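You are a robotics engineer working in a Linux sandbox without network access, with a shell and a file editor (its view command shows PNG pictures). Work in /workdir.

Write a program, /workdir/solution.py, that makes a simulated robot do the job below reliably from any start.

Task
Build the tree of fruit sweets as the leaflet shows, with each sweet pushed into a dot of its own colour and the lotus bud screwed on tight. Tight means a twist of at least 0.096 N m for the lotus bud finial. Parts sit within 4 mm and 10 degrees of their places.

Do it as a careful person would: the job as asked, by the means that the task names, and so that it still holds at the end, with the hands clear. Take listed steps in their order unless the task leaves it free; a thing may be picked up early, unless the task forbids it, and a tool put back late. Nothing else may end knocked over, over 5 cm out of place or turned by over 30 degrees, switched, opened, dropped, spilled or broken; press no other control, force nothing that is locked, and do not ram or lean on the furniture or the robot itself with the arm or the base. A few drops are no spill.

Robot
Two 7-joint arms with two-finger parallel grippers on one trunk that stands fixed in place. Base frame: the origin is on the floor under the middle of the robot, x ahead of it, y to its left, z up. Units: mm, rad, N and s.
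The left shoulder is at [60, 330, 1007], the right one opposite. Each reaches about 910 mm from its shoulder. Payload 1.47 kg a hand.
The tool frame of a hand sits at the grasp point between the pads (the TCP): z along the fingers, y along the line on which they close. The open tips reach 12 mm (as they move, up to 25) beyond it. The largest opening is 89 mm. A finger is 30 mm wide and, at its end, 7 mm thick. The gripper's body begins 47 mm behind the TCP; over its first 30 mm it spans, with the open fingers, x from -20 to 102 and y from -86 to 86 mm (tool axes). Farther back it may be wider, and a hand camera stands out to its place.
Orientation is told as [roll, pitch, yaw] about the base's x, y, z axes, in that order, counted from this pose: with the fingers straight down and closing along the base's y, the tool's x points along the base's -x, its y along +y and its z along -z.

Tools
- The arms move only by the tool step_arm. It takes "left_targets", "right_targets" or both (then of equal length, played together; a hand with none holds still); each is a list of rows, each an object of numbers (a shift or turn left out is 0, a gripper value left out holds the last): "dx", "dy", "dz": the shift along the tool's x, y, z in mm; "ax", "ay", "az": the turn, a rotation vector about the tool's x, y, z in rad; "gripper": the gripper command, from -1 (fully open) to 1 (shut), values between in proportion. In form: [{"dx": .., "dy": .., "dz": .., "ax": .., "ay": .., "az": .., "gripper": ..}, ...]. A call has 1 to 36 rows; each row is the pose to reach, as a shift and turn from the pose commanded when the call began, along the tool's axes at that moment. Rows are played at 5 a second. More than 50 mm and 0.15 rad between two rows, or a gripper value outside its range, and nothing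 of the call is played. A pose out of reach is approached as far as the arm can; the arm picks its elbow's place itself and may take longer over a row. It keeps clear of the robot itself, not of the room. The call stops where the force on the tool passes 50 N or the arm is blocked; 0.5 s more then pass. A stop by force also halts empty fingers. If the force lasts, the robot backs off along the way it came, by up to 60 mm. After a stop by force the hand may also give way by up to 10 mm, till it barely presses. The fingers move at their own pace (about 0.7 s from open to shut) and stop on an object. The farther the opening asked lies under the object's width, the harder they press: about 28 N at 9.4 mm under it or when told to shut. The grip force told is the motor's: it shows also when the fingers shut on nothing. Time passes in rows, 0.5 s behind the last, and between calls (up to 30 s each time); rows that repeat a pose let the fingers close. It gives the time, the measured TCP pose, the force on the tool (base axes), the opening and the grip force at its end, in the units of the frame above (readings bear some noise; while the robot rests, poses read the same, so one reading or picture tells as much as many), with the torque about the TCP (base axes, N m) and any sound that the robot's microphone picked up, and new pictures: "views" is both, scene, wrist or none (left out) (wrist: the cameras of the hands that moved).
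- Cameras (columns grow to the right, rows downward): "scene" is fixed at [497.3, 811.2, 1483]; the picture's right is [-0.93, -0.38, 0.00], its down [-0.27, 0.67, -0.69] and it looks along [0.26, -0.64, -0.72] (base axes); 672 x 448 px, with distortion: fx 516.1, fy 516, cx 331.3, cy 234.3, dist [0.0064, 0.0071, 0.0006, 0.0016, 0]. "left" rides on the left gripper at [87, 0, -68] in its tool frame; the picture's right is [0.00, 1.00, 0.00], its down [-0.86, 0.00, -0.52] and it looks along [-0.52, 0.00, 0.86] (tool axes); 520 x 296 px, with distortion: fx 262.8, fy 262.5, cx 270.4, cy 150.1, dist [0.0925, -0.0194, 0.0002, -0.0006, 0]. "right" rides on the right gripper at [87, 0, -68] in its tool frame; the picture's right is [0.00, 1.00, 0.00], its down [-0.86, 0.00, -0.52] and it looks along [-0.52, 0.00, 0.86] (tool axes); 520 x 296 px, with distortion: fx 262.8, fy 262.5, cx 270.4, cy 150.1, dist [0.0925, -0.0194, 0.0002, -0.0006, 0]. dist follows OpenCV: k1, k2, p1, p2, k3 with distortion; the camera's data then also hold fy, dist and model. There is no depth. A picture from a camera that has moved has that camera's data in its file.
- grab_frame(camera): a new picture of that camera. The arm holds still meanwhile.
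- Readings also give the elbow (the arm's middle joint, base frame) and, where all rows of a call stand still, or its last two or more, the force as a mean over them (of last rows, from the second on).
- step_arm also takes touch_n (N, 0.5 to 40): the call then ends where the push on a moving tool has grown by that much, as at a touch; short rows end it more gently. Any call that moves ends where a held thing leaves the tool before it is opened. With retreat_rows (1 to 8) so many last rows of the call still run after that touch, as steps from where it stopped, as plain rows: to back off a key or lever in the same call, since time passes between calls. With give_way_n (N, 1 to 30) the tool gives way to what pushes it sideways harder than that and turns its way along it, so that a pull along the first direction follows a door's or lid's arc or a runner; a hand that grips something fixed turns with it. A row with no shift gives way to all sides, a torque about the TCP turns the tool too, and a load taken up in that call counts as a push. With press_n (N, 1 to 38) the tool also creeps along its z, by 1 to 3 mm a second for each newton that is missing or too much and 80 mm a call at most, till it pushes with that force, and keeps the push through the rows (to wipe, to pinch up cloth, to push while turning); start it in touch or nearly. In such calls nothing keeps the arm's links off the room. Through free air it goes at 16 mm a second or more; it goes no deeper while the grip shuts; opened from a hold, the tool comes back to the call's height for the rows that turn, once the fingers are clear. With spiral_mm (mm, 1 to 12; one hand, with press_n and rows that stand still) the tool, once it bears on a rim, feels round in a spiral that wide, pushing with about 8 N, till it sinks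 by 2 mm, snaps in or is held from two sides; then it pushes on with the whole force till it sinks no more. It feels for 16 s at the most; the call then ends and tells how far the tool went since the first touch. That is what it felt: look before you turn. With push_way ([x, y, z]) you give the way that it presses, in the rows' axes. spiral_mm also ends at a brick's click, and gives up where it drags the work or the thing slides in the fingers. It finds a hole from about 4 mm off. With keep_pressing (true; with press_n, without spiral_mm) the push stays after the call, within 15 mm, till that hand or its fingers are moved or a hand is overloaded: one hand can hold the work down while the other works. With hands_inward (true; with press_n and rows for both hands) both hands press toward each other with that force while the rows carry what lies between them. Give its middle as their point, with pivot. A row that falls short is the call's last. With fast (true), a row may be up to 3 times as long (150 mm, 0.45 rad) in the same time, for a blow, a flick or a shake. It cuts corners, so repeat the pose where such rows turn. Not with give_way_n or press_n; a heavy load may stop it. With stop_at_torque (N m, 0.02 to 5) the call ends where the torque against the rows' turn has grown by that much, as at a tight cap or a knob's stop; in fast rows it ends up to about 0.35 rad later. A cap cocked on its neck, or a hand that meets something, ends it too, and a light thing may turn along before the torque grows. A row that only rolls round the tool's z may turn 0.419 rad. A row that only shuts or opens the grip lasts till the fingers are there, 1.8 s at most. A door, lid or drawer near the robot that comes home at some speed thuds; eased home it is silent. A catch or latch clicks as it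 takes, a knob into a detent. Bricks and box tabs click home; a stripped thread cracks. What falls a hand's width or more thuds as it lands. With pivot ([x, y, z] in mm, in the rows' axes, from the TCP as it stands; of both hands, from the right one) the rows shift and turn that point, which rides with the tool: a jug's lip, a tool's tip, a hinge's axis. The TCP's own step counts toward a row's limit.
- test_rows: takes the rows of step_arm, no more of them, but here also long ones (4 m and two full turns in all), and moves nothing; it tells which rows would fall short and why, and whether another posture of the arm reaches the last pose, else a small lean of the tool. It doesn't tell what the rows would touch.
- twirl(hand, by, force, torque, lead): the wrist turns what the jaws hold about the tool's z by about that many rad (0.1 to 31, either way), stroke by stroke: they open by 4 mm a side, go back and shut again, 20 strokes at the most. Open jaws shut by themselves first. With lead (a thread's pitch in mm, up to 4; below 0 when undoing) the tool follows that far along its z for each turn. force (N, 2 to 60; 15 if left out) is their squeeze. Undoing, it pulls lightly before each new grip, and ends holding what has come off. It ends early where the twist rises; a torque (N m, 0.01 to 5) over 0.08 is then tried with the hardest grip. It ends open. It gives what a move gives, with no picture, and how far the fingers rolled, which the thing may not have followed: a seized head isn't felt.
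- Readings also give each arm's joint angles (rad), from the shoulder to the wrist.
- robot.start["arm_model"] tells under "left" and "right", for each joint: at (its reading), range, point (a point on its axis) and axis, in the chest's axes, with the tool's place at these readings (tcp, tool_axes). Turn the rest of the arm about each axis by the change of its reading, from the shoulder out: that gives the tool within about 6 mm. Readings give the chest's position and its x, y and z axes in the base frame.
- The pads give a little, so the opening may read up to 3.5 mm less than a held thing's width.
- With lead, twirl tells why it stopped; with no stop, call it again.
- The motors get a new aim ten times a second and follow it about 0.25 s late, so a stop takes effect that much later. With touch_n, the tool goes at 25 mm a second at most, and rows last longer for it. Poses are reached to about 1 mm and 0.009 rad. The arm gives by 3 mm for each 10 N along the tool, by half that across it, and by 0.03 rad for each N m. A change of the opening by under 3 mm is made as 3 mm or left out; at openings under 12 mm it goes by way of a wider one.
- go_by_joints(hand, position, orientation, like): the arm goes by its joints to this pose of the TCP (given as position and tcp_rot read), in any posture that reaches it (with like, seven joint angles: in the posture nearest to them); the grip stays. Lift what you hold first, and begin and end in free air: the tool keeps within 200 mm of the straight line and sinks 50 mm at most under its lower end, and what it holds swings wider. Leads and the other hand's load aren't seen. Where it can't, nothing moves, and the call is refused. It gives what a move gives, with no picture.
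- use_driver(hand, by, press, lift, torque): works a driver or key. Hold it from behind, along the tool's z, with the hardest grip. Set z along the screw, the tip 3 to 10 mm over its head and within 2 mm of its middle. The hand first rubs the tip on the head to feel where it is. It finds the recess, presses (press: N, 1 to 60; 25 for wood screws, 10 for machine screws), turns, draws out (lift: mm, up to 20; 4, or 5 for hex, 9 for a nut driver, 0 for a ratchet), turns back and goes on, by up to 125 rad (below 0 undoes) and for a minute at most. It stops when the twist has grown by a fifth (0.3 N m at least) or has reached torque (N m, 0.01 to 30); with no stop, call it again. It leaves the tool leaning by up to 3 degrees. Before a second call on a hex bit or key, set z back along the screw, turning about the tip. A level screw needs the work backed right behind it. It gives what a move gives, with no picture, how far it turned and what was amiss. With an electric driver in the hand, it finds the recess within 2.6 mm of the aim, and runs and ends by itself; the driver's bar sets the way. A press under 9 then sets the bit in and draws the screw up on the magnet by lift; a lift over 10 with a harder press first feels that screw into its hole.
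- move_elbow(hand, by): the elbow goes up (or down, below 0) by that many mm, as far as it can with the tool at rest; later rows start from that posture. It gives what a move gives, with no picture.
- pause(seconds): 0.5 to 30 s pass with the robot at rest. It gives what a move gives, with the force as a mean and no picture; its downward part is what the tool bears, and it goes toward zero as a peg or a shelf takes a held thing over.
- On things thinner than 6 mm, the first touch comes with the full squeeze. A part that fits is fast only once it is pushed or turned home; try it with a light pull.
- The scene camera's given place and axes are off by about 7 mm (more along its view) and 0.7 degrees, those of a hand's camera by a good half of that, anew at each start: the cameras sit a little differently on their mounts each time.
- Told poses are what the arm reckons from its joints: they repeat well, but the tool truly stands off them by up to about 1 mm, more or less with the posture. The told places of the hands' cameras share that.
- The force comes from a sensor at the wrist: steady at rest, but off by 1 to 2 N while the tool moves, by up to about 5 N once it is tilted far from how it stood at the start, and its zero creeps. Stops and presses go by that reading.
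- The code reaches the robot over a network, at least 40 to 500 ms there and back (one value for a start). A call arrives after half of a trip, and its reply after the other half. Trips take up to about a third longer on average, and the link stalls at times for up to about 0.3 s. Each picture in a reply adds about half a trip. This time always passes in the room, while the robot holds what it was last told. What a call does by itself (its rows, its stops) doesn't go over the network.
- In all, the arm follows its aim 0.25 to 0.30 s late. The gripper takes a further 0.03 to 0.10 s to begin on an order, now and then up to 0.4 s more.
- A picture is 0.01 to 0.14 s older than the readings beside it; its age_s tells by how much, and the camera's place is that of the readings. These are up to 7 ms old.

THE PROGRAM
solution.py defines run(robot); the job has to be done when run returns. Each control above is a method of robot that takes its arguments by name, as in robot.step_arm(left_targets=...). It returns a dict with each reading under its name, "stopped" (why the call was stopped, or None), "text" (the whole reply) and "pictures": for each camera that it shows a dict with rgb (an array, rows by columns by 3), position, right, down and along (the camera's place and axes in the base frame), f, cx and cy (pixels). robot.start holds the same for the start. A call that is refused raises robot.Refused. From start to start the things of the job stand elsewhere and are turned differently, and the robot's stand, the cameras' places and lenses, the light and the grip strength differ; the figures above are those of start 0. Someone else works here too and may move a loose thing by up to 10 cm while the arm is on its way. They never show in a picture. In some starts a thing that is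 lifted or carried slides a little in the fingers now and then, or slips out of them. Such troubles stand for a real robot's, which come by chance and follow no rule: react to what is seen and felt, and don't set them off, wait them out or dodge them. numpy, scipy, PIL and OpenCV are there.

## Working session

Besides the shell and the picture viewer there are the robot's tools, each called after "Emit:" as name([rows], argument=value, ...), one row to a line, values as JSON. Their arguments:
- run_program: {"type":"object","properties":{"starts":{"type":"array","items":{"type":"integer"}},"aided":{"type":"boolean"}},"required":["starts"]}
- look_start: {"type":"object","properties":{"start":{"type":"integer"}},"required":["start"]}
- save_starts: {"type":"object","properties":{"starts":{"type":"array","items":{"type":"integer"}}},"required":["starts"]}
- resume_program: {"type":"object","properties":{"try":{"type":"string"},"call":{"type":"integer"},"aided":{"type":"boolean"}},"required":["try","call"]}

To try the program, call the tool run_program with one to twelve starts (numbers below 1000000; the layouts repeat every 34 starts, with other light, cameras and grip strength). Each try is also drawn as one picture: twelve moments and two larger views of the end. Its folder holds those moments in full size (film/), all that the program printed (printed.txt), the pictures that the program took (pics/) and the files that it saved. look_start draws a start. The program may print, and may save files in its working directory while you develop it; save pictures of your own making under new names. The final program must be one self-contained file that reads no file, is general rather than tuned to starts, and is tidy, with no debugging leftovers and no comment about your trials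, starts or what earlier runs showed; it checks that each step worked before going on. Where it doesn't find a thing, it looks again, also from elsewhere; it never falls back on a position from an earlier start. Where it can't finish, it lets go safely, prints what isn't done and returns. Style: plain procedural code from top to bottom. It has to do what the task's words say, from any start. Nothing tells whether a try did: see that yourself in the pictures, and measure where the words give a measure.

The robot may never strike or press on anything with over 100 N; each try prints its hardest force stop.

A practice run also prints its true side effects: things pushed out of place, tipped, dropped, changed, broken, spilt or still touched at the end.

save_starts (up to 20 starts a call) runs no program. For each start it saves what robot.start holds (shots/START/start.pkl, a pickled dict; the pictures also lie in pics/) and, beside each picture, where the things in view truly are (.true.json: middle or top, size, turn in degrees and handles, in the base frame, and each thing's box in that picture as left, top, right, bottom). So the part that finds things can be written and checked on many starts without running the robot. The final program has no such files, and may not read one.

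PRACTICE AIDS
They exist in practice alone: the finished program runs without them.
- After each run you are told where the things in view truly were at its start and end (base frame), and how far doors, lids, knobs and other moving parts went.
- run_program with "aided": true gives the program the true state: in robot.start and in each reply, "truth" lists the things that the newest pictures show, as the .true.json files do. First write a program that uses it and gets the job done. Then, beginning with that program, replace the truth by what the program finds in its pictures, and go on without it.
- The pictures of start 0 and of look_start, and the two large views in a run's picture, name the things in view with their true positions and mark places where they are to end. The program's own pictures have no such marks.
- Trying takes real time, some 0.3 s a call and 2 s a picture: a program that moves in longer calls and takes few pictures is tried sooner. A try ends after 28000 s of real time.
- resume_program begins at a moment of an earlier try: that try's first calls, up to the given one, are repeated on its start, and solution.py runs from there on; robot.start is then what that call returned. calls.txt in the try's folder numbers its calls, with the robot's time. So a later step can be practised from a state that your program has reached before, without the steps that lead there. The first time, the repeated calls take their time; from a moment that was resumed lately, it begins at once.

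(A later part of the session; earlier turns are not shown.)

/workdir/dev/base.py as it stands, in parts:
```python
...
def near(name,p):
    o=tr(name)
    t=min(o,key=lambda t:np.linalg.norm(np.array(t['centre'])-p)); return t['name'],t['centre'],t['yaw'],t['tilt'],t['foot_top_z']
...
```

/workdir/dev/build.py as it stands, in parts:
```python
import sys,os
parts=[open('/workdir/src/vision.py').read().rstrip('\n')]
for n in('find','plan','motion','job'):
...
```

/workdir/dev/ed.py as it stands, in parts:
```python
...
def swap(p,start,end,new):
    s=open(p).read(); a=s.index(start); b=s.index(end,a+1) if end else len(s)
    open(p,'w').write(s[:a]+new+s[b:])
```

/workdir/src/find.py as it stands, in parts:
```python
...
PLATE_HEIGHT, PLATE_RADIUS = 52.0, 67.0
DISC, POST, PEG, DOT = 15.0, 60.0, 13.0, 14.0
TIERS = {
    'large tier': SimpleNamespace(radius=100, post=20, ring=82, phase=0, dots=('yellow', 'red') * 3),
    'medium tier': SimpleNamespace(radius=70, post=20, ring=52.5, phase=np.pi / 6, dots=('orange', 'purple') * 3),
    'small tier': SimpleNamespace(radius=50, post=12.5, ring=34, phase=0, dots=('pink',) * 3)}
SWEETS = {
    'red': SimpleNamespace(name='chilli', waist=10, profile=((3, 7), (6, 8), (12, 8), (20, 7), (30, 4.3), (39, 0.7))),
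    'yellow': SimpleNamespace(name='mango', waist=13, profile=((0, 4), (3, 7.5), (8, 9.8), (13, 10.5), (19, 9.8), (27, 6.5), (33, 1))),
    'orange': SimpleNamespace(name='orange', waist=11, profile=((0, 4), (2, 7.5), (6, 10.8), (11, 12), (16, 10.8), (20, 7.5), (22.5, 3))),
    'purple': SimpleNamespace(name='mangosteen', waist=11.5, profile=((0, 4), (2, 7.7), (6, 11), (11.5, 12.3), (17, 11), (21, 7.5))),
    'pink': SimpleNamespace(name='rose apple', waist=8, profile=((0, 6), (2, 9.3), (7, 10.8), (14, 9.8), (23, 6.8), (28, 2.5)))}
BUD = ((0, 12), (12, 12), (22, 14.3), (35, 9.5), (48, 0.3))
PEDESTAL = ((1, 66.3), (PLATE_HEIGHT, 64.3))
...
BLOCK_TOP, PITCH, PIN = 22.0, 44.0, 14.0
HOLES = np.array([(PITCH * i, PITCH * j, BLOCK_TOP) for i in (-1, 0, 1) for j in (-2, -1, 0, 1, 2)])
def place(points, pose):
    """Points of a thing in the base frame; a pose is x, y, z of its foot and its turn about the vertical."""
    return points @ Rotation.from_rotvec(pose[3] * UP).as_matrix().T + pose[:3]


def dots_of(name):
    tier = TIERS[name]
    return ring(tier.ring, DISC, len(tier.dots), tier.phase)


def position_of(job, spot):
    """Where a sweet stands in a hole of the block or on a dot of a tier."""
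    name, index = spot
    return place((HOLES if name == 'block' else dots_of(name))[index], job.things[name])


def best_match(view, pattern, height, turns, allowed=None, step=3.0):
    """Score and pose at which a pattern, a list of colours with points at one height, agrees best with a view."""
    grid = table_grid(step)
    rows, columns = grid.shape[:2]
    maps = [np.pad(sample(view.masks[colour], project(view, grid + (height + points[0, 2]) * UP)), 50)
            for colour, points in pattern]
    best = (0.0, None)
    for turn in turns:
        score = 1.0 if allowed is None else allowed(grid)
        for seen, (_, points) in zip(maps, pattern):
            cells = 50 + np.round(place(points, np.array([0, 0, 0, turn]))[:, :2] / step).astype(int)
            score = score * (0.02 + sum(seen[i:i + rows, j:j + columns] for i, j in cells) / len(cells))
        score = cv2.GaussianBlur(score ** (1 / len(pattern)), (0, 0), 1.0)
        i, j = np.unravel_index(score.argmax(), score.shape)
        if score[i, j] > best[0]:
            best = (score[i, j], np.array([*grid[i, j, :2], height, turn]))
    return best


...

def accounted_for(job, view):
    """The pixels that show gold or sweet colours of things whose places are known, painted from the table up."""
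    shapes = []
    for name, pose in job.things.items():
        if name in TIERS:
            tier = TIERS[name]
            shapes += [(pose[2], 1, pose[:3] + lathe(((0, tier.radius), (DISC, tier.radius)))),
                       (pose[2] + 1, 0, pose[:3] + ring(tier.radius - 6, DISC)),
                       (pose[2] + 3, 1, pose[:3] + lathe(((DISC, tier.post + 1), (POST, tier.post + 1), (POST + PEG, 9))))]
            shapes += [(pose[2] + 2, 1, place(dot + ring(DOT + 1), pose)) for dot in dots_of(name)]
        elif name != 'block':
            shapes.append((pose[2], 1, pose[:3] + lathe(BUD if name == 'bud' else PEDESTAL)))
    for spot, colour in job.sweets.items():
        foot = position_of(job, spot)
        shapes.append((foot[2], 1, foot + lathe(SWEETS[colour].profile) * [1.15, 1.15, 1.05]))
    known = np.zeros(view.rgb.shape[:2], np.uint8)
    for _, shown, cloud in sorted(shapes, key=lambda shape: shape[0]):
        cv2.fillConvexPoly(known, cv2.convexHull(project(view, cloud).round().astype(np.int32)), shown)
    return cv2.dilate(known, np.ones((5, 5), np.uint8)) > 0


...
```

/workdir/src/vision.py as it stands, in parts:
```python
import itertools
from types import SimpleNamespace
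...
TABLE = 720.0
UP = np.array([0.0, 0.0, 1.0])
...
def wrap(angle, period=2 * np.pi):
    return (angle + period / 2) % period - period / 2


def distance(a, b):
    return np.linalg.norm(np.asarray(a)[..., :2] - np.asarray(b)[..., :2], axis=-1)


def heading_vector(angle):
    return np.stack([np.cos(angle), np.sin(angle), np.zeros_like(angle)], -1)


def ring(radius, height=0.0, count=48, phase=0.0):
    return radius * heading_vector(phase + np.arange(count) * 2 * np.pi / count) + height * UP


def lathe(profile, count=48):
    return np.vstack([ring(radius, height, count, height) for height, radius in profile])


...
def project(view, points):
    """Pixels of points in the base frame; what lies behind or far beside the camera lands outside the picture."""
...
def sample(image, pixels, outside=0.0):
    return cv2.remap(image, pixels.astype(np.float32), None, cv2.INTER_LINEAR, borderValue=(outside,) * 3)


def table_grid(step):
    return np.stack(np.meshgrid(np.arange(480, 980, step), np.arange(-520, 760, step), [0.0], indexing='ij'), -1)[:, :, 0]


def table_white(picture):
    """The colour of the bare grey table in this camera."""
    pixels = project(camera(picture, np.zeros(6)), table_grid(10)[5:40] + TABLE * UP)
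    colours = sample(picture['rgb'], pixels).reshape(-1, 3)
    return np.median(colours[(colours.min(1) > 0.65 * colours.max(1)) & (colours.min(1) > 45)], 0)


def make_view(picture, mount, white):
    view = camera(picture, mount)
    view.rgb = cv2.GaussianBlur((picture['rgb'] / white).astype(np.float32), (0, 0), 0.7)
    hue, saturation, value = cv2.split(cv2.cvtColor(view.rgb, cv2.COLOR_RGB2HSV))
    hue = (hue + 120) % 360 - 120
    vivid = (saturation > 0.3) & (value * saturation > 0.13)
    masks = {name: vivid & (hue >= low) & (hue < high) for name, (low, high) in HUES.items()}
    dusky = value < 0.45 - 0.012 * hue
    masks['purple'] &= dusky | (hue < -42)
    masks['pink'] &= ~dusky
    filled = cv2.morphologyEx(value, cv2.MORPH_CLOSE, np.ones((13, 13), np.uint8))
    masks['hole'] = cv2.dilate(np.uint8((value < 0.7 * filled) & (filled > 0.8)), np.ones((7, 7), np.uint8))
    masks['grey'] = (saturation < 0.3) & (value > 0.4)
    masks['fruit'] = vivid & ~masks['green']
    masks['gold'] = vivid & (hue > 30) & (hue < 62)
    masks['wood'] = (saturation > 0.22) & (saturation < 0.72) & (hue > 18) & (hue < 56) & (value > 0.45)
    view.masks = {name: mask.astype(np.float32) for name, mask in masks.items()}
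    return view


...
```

```bash
cd /workdir; cp -r src src_old1; cat > /tmp/e.py <<'E'
import sys; sys.path.insert(0,'dev'); from ed import *
sub('src/vision.py',
"""    vivid = (saturation > 0.3) & (value * saturation > 0.13)
""","""    chroma = value * saturation
    vivid = (saturation > 0.3) & (chroma > 0.13)
""",
"""    masks['wood'] = (saturation > 0.22) & (saturation < 0.72) & (hue > 18) & (hue < 56) & (value > 0.45)
""","""    masks['lit'] = (hue < 19) | (hue > 66) | (chroma > 0.3)
    masks['pale'] = saturation < 0.76
    masks['wood'] = masks['pale'] & (saturation > 0.3) & (hue > 22) & (hue < 56)
""",
"""def table_grid(step):
    return np.stack(np.meshgrid(np.arange(480, 980, step), np.arange(-520, 760, step), [0.0], indexing='ij'), -1)[:, :, 0]
""","""def table_grid(step, height=TABLE):
    return np.stack(np.meshgrid(np.arange(480, 980, step), np.arange(-520, 780, step), [height], indexing='ij'), -1)[:, :, 0]
""",
"table_grid(10)[5:40] + TABLE * UP","table_grid(10)[5:40]")
sub('src/find.py',"grid = table_grid(step)\n","grid = table_grid(step, height)\n","project(view, grid + (height + points[0, 2]) * UP)","project(view, grid + points[0, 2] * UP)",
"np.array([*grid[i, j, :2], height, turn])","np.array([*grid[i, j], turn])")
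swap('src/find.py','def accounted_for',None,'''def stands_in(job, view, dot):
    """Whether a sweet is seen to hide a dot's hole and to stand out above the dot."""
    colour, foot = TIERS[dot[0]].dots[dot[1]], position_of(job, dot)
    body = lathe(SWEETS[colour].profile[1:], 24) * [0.85, 0.85, 1] + foot
    behind = body + (body - view.origin) * (body[:, 2:] - foot[2]) / (view.origin[2] - body[:, 2:])
    marks = foot + ring(2.5, count=8), body[distance(behind, foot) > DOT + 1]
    return all(len(points) > 7 and sample(view.masks[colour], project(view, points)[None]).mean() > 0.5 for points in marks)


def accounted_for(job, view):
    """The pixels that show gold or sweet colours of things whose places are known, painted from the table up."""
    shapes = []
    for name, pose in job.things.items():
        if name in TIERS:
            tier = TIERS[name]
            shapes += [(pose[2], 1, pose[:3] + lathe(((0, tier.radius), (DISC, tier.radius)))),
                       (pose[2] + 1, 0, pose[:3] + ring(tier.radius - 6, DISC)),
                       (pose[2] + 3, 1, pose[:3] + lathe(((DISC, tier.post + 1), (POST, tier.post + 1), (POST + PEG, 9))))]
            shapes += [(pose[2] + 2, 1, place(dot + ring(DOT + 1), pose)) for dot in dots_of(name)]
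        elif name != 'block':
            shapes.append((pose[2], 1, pose[:3] + lathe(BUD if name == 'bud' else PEDESTAL)))
    for spot, colour in job.sweets.items():
        foot = position_of(job, spot)
        shapes.append((foot[2], 1, foot + lathe(SWEETS[colour].profile) * [1.15, 1.15, 1.05]))
    known = np.zeros(view.rgb.shape[:2], np.uint8)
    for _, shown, cloud in sorted(shapes, key=lambda shape: shape[0]):
        cv2.fillConvexPoly(known, cv2.convexHull(project(view, cloud).round().astype(np.int32)), shown)
    return cv2.dilate(known, np.ones((15, 15) if view.fixed else (5, 5), np.uint8)) > 0


def loose_pattern(kind):
    """The coloured points of a tier, the bud or a sweet in its own axes, and a point in the middle of its first colour."""
    if kind in TIERS:
        tier, dots = TIERS[kind], dots_of(kind)
        marks = [(colour, np.vstack([dot + ring(DOT - 1, count=6) for dot, its in zip(dots, tier.dots) if its == colour]))
                 for colour in dict.fromkeys(tier.dots)]
        return marks + [('green', ring(tier.ring + 6, DISC, len(dots), tier.phase + np.pi / len(dots)))], dots[0]
    if kind == 'bud':
        return [('gold', lathe(BUD, 12))], 22 * UP
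    return [(kind, lathe(SWEETS[kind].profile, 10)), ('wood', lathe([(-height, 0.8) for height in (3, 6, 9, 12)], 3))], SWEETS[kind].waist * UP


def patches(view, colour):
    """The pixels of a colour without tinted shadows; a pin is told from a body of like hue by its paleness."""
    shown = view.masks[colour] * view.masks['lit']
    if colour == 'wood':
        return cv2.morphologyEx(shown, cv2.MORPH_OPEN, np.ones((3, 3), np.uint8)) > 0
    body = cv2.morphologyEx(shown, cv2.MORPH_CLOSE, np.ones((5, 5), np.uint8))
    return cv2.morphologyEx(body, cv2.MORPH_OPEN, cv2.getStructuringElement(cv2.MORPH_ELLIPSE, (7, 7))) > 0


def stray_map(job, view, kind):
    """How much of a loose thing's first colour lies round each pixel that no known thing accounts for."""
    return cv2.blur(np.float32(patches(view, loose_pattern(kind)[0][0][0]) & ~accounted_for(job, view)), (9, 9))


def gap_map(job, view, colour):
    """How far each pixel lies outside (above 0) or inside the patches of a colour; known things count as undecided."""
    shown = patches(view, colour)
    outside, inside = (cv2.distanceTransform(np.uint8(mask), cv2.DIST_L2, 3) for mask in (~shown, shown))
    return np.where(accounted_for(job, view) & shown, 1.5, outside - inside).astype(np.float32)


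def fit_loose(job, views, kind, near):
    """Score, foot point and turn of a thing that lies near a place in any attitude."""
    pattern, anchor = loose_pattern(kind)
    gaps = [[gap_map(job, view, colour) for view in views] for colour, _ in pattern]
    around = np.arange(-60, 61, 3.0)
    cells = np.stack(np.meshgrid(around, around, around[around + near[2] > TABLE + 6]), -1).reshape(len(around), -1, 3)
    strays = sum(np.sqrt(sample(stray_map(job, view, kind), project(view, near + cells)) + 1e-6) for view in views)
    peak = near + cells.reshape(-1, 3)[(strays - 0.002 * np.linalg.norm(cells, axis=-1)).argmax()]
    normals = ring(1, count=16)[:, :2]

    def scores(turns, anchors, spread):
        shares = []
        for maps, (colour, points) in zip(gaps, pattern):
            cloud = (points - anchor) @ turns.as_matrix().swapaxes(1, 2) + anchors[:, None]
            pixels = [project(view, cloud) for view in views]
            misses = np.array([sample(gap, its, 4.0) for gap, its in zip(maps, pixels)])
            if kind in TIERS or colour == 'wood':
                misses = np.maximum(misses, 0)
            else:
                misses = np.take_along_axis(misses, (np.array(pixels) @ normals.T).argmax(2), 2)
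            shares.append(np.mean(1 / (1 + (misses / spread) ** 2), (0, 2)))
        return np.prod(shares, 0) ** (1 / len(shares))

    random, size = np.random.default_rng(0), max(np.linalg.norm(points - anchor, axis=1).max() for _, points in pattern)
    turns, anchors = Rotation.random(6000, random), peak + random.normal(0, 2, (6000, 3))
    for spread in np.geomspace(0.1 * size + 3, 0.5, 14):
        score = scores(turns, anchors, spread + 1)
        best = score.argsort()[-40:].repeat(30)
        turns = Rotation.from_rotvec(random.normal(0, spread / size, (len(best), 3))) * turns[best]
        anchors = anchors[best] + random.normal(0, 0.6 * spread, (len(best), 3))
    turn = turns[-30:].mean()
    return score.max(), anchors[-30:].mean(0) - turn.apply(anchor), turn
''')
E
python /tmp/e.py
cat > src/plan.py <<'E'
from find import *
#--
SHOULDERS = {'left': np.array([60.0, 330.0, 1007.0]), 'right': np.array([60.0, -330.0, 1007.0])}
HANDS = tuple(SHOULDERS)
BERTHS = {'small tier': 164, 'bud': 138}
CAMERA_PLACE, CAMERA_AXIS = np.array([87.0, 0.0, -68.0]), np.array([-0.52, 0.0, 0.86])
ARM_SPAN, WRIST_OFFSET, WRIST_LENGTH = 636.0, 76.0, 247.0
AROUND = np.arange(-2.4, 2.41, 0.15)


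def bearing(hand, point):
    away = point[:3] - SHOULDERS[hand]
    return np.arctan2(away[1], away[0])


def attitude(heading, tilt):
    """Tool axes with the camera's side facing the heading and the fingers leaning that way by the tilt."""
    ahead = heading_vector(heading)
    x, z = ahead * np.cos(tilt) + UP * np.sin(tilt), ahead * np.sin(tilt) - UP * np.cos(tilt)
    return np.column_stack([x, np.cross(z, x), z])


def stretch(hand, position, axes):
    """How far the wrist has to be from the shoulder for this pose of the tool."""
    x, y, z = (SHOULDERS[hand] - position) @ axes
    return np.hypot(np.hypot(x, y) - WRIST_OFFSET, z + WRIST_LENGTH)


def within_reach(hand, position, heading, tilt):
    """The same pose, drawn toward the shoulder as far as it has to be."""
    back = -heading_vector(bearing(hand, position))
    pull = next((pull for pull in range(0, 400, 4) if stretch(hand, position + pull * back, attitude(heading, tilt)) < ARM_SPAN + 3), 0)
    return position + pull * back, heading, tilt


def tip_length(opening):
    return np.sqrt(55 ** 2 - (opening / 2 - 9) ** 2) - 30


@functools.cache
def gripper_hull(opening):
    """Points on the fingers, their links, the palm and the camera, in the tool's axes."""
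    side, tip = opening / 2, tip_length(opening)
    boxes = [((-15, 15), (side, side + 7), (tip - 17, tip)), ((-15, 15), (side, side + 11), (tip - 36, tip - 18)),
             ((-17, 17), (side, side + 20), (tip - 48, tip - 46)), ((-20, 20), (8, side + 42), (tip - 68, tip - 62)),
             ((-42, 42), (4, 56), (-78, -77)), ((-48, -47), (4, 45), (-240, -90)), ((55, 103), (4, 46), (-48, -47))]
    half = np.vstack([list(itertools.product(*[np.linspace(low, high, 1 + int(np.ceil((high - low - 1) / 12))) for low, high in box]))
                      for box in boxes])
    return np.vstack([half, half * [1, -1, 1]])


def radius_of(kind):
    if kind in SWEETS:
        return max(radius for _, radius in SWEETS[kind].profile)
    return TIERS[kind].radius if kind in TIERS else PLATE_RADIUS if kind == 'pedestal' else 14.3


def solids(job, without=()):
    """The table and everything on it as upright cylinders: x, y, radius and top."""
    found = [(0, 0, 2000, TABLE)]
    for name, pose in job.things.items():
        if name in without:
            continue
        if name == 'block':
            found += [(x, y, 31, z) for x, y, z in place(HOLES, pose)]
            continue
        if name in TIERS:
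            shape = ((radius_of(name), DISC), (TIERS[name].post, POST), (11, POST + PEG))
        elif name == 'pedestal':
            shape = ((radius_of(name), PLATE_HEIGHT), (11, PLATE_HEIGHT + PEG))
        else:
            shape = ((radius_of(name), 35), (8, 48))
        found += [(*pose[:2], radius, pose[2] + height) for radius, height in shape]
    for spot, colour in job.sweets.items():
        if spot not in without:
            x, y, z = position_of(job, spot)
            found += [(x, y, radius_of(colour), z + 20), (x, y, 7, z + SWEETS[colour].profile[-1][0] + 2)]
    return np.array(found)


def safe_height(job, stop, margin):
    """The lowest height for this pose at which the hand and its load clear everything by a margin."""
    plan, obstacles = job.holding, solids(job)
    body = np.vstack([gripper_hull(plan.width), plan.load]) if plan else gripper_hull(89)
    points = body @ attitude(*stop[1:]).T + stop[0] * [1, 1, 0]
    beneath = distance(points[:, None], obstacles) < obstacles[:, 2] + margin
    return (np.where(beneath, obstacles[:, 3], TABLE + 37) - points[:, 2:]).max() + margin


def grasp_of(kind):
    """How a thing is held: how high above its foot, how far below that the fingers may reach, and how wide it is there."""
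    radius = radius_of(kind)
    if kind in SWEETS:
        waist = SWEETS[kind].waist
        sizes, profile = (waist, waist - 2.2, 2 * radius, 11, 60), ((-PIN, 0), *SWEETS[kind].profile)
    elif kind in TIERS:
        sizes, profile = (40, 19, 2 * TIERS[kind].post, 22, 70), [(0, radius * share) for share in (0.25, 0.5, 0.75, 1)]
    elif kind == 'pedestal':
        sizes, profile = (PLATE_HEIGHT + 7, 5.5, 17, 21, 55), PEDESTAL
    else:
        sizes, profile = (22, 14, 2 * radius, 17, 65), BUD
    height, depth, width, play, hover = sizes
    return SimpleNamespace(kind=kind, height=height, depth=depth, bed=depth, width=width, opening=width + play, hover=hover,
                           lean=0.0, shape=lathe(profile, 24))


def new_plan(grasp, hand, tilt):
    """A grasp by a hand at a tilt, with the finger tips as deep as they may be where it picks and where it puts."""
    across = np.arange(-8, 8.1, 0.5)
    depths = np.min([(room - 15 * abs(np.sin(its)) - across * np.sin(its)) / max(np.cos(its), 0.1)
                     for room, its in ((grasp.depth, tilt), (grasp.bed, tilt - grasp.lean))], 0)
    best = (depths - 0.02 * across ** 2).argmax()
    return SimpleNamespace(**vars(grasp), hand=hand, tilt=tilt, bite=depths[best], cost=np.inf,
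                           hold=np.array([across[best], 0.0, tip_length(grasp.width) - depths[best]]))


def tool_at(plan, foot, heading, lean=0.0):
    """The pose of the hand (position, heading, tilt) that holds a thing whose foot is here."""
    return foot[:3] + plan.height * UP - attitude(heading, plan.tilt - lean) @ plan.hold, heading, plan.tilt - lean


def pose_cost(plan, foot, heading, obstacles, lean=0.0):
    """How awkward it is for a hand to hold a thing whose foot is here."""
    position, _, tilt = tool_at(plan, foot, heading, lean)
    axes, turned = attitude(heading, tilt), abs(heading - bearing(plan.hand, foot))
    span = max(stretch(plan.hand, position + rise * UP, axes) for rise in (0, plan.hover))
    if span > ARM_SPAN or turned > (2.41 if tilt < 0.8 else 1.21):
        return np.inf
    hull = gripper_hull(plan.opening)
    points, tips = hull @ axes.T + position, hull[:, 2] > tip_length(plan.opening) - 37
    obstacles = obstacles[distance(obstacles, position) < 280 + obstacles[:, 2]]
    gaps = np.maximum(distance(points[:, None], obstacles) - obstacles[:, 2], points[:, 2:] - obstacles[:, 3])
    gap = np.where(tips[:, None] & (obstacles[:, 3] < points[tips, 2].min() + 1), 50, gaps).min()
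    return 0.25 * turned + 0.02 * max(0, span - ARM_SPAN + 20) + 0.03 * max(0, 7 - gap) ** 2 if gap > -1 else np.inf


def best_heading(plan, foot, obstacles, headings=None):
    """Cost and heading of the best way to hold a thing whose foot is here."""
    headings = bearing(plan.hand, foot) + AROUND if headings is None else headings
    return min((pose_cost(plan, foot, heading, obstacles), heading) for heading in headings)


def plan_move(hands, kind, source, target, obstacles, picks=None, turns=None):
    """The hand, tilt and headings that carry an upright thing best from one foot point to another.

    picks limits the headings at the source, turns the angles by which the thing may be turned on the way.
    """
    best = SimpleNamespace(cost=np.inf)
    for tilt, hand in itertools.product(np.arange(0, 1.0, 0.08), hands):
        if 2 * tilt > best.cost:
            break
        plan = new_plan(grasp_of(kind), hand, tilt)
        starts = bearing(hand, source) + AROUND if picks is None else picks
        costs = sorted((2 * tilt + pose_cost(plan, source, heading, obstacles), heading) for heading in starts)
        for cost, pick in costs[:1 if turns is None else 20]:
            if cost < best.cost:
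                more, put = best_heading(plan, target, obstacles, None if turns is None else pick + turns)
                if cost + more < best.cost:
                    best, plan.cost, plan.pick, plan.put = plan, cost + more, pick, put
    return best


def plan_fallen(job, kind, foot, turn, dots):
    """The best way to pick up a thing that leans or lies: to stand it up or, failing that, to lay it in a handier place.

    The fingers close across its axis, so that a change of the hand's tilt changes its lean by as much.
    """
    axis, obstacles, best = turn.apply(UP), solids(job), SimpleNamespace(cost=np.inf)
    way, lean = np.arctan2(axis[1], axis[0]), np.arccos(axis[2])
    skews = (None,) if kind in TIERS else (None, 0.0, 0.5, -0.5, 1.0, -1.0, 1.5)
    for skew, hand, side in itertools.product(skews, HANDS, (1, -1)):
        grasp, off = grasp_of(kind), (side < 0) * np.pi + (skew or 0)
        source = foot + grasp.height * (axis - UP)
        pick = bearing(hand, source) + wrap(way + off - bearing(hand, source))
        grasp.shape = turn.apply(grasp.shape) + foot - source
        grasp.bed = np.inf if kind in TIERS else grasp.width / 2 - 2
        berths = [(None, free_place(job, hand, source, radius_of(kind) + room)) for room in (20, 70)]
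        if skew is None:
            grasp.lean, grasp.depth = side * lean, grasp.depth + 3
            targets, penalty = [(dot, position_of(job, dot)) for dot in dots] or berths, 0
        else:
            grasp.lean, grasp.depth = side * (lean - 1.4) * (skew == 0 and lean > 2), grasp.bed
            grasp.opening = min(88, round(2 * abs(grasp.shape @ heading_vector(pick + np.pi / 2)).max()) + 12)
            targets, penalty = [(None, berth + (grasp.width / 2 - grasp.height) * UP) for _, berth in berths], 6 + 4 * abs(skew)
        for first in np.arange(-0.6, 1.2, 0.1):
            plan = new_plan(grasp, hand, first + grasp.lean)
            cost = penalty + 0.3 * abs(first) + 0.3 * max(0, 8 - plan.bite) + 4 * max(0, plan.tilt - 1.5)
            if cost < best.cost and plan.bite > 2 and -0.55 < plan.tilt < 1.75:
                cost += pose_cost(plan, source, pick, obstacles, grasp.lean)
                for dot, target in targets if cost < best.cost else ():
                    ends = None if skew is None else bearing(hand, target) + wrap(off + np.array([0, 0.8, -0.8]))
                    more, put = best_heading(plan, target, obstacles, ends)
                    if cost + more < best.cost:
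                        best, plan.cost, plan.pick, plan.put = plan, cost + more, pick, put
                        plan.source, plan.target, plan.dot = source, target, dot
    return best


def footprints(job, without=()):
    """What stands on the table as x, y and radius."""
    found = [(*pose[:2], radius_of(name)) for name, pose in job.things.items() if name not in ('block', *without)]
    return np.array(found + [(x, y, 31) for x, y, _ in place(HOLES, job.things['block'])])


def room_at(points, prints):
    return (distance(points[..., None, :], prints) - prints[:, 2]).min(-1)


def table_spots(job, radius, step=8):
    """Places for a thing of this radius within the part of the table that the things at the start showed to be there."""
    spots, prints = table_grid(step).reshape(-1, 3), job.layout
    return spots[(spots[:, 0] - radius > (prints[:, 0] - prints[:, 2]).min()) & (spots[:, 0] + radius < prints[:, 0].max() + 40)
                 & (spots[:, 1] > prints[:, 1].min() - 130) & (spots[:, 1] < prints[:, 1].max() + 130)]


def free_place(job, hand, near, radius, prints=None):
    """A free place for a thing of this radius, near to a point and in easy reach of a hand."""
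    spots = table_spots(job, radius)
    room = room_at(spots, footprints(job) if prints is None else prints) - max(radius, 30)
    far = np.maximum(distance(spots, SHOULDERS[hand]) - 660, 0)
    return spots[(distance(spots, near) + 4 * far - 20 * np.minimum(room, 22)).argmin()]


def choose_site(job):
    """A place for the tree that both arms reach, with room to work around it."""
    spots = table_spots(job, 55)
    spots = spots[distance(spots, SHOULDERS['left']) < 625]
    needs = {'large tier': 178, 'medium tier': 190}
    short = sum(np.maximum(need - distance(spots, job.things[name]), 0) for name, need in needs.items())
    short += np.maximum(134 - room_at(spots, footprints(job, job.things)), 0)
    crowded = sum(distance(spots, job.things[name]) < need for name, need in BERTHS.items())
    way = distance(spots, SHOULDERS['right']) + 0.2 * distance(spots, job.things['pedestal'])
    return spots[(way + 8 * short + 120 * crowded).argmin()]


def choose_route(job, plan, start, end):
    """A corner by way of which a part goes over bare table, as far as that can be."""
    prints, shoulder = footprints(job, [plan.kind, *job.tree]), SHOULDERS[plan.hand]
    corners = table_spots(job, 55, 12)
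    corners = np.vstack([corners[(distance(corners, (start + end) / 2) < 130)
                                 & (distance(corners, shoulder) < max(distance(start, shoulder), 640))], (start + end) / 2])
    share = np.linspace(0.15, 1, 12)[:, None, None]
    room = np.minimum(*[room_at(foot + share * (corners - foot), prints).min(0) for foot in (start, end)]) - radius_of(plan.kind)
    return corners[(np.minimum(room, 15) - 0.05 * (distance(corners, start) + distance(corners, end))).argmax()]
E
sed -i 's/^import itertools/import functools\nimport itertools/' src/vision.py
```

```text
(no output)
```

```bash
cd /workdir; wc -l src/*.py; head -8 src/vision.py; grep -n "^def " src/plan.py src/find.py | cut -c1-110; cd src; python -c "import plan; print('ok')"
```

```text
  231 src/find.py
  421 src/job.py
  108 src/motion.py
  244 src/plan.py
  136 src/vision.py
 1140 total
import functools
import itertools
from types import SimpleNamespace

import cv2
import numpy as np
from scipy.optimize import least_squares
from scipy.spatial.transform import Rotation
src/plan.py:11:def bearing(hand, point):
src/plan.py:16:def attitude(heading, tilt):
src/plan.py:23:def stretch(hand, position, axes):
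src/plan.py:29:def within_reach(hand, position, heading, tilt):
src/plan.py:36:def tip_length(opening):
src/plan.py:41:def gripper_hull(opening):
src/plan.py:52:def radius_of(kind):
src/plan.py:58:def solids(job, without=()):
src/plan.py:81:def safe_height(job, stop, margin):
src/plan.py:90:def grasp_of(kind):
src/plan.py:107:def new_plan(grasp, hand, tilt):
src/plan.py:117:def tool_at(plan, foot, heading, lean=0.0):
src/plan.py:122:def pose_cost(plan, foot, heading, obstacles, lean=0.0):
src/plan.py:137:def best_heading(plan, foot, obstacles, headings=None):
src/plan.py:143:def plan_move(hands, kind, source, target, obstacles, picks=None, turns=None):
src/plan.py:163:def plan_fallen(job, kind, foot, turn, dots):
src/plan.py:199:def footprints(job, without=()):
src/plan.py:205:def room_at(points, prints):
src/plan.py:209:def table_spots(job, radius, step=8):
src/plan.py:216:def free_place(job, hand, near, radius, prints=None):
src/plan.py:224:def choose_site(job):
src/plan.py:236:def choose_route(job, plan, start, end):
src/find.py:22:def place(points, pose):
src/find.py:27:def dots_of(name):
src/find.py:32:def position_of(job, spot):
src/find.py:38:def best_match(view, pattern, height, turns, allowed=None, step=3.0):
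src/find.py:57:def pattern_of(job, name):
src/find.py:78:def marks_of(job, name):
src/find.py:91:def sightings(job, view, name, pose, span):
src/find.py:101:def measure(job, view, name, pose):
src/find.py:116:def peg_turn(view, pose):
src/find.py:131:def sweet_colours(view, pose):
src/find.py:137:def stands_in(job, view, dot):
src/find.py:146:def accounted_for(job, view):
src/find.py:167:def loose_pattern(kind):
src/find.py:179:def patches(view, colour):
src/find.py:188:def stray_map(job, view, kind):
src/find.py:193:def gap_map(job, view, colour):
src/find.py:200:def fit_loose(job, views, kind, near):
ok
```

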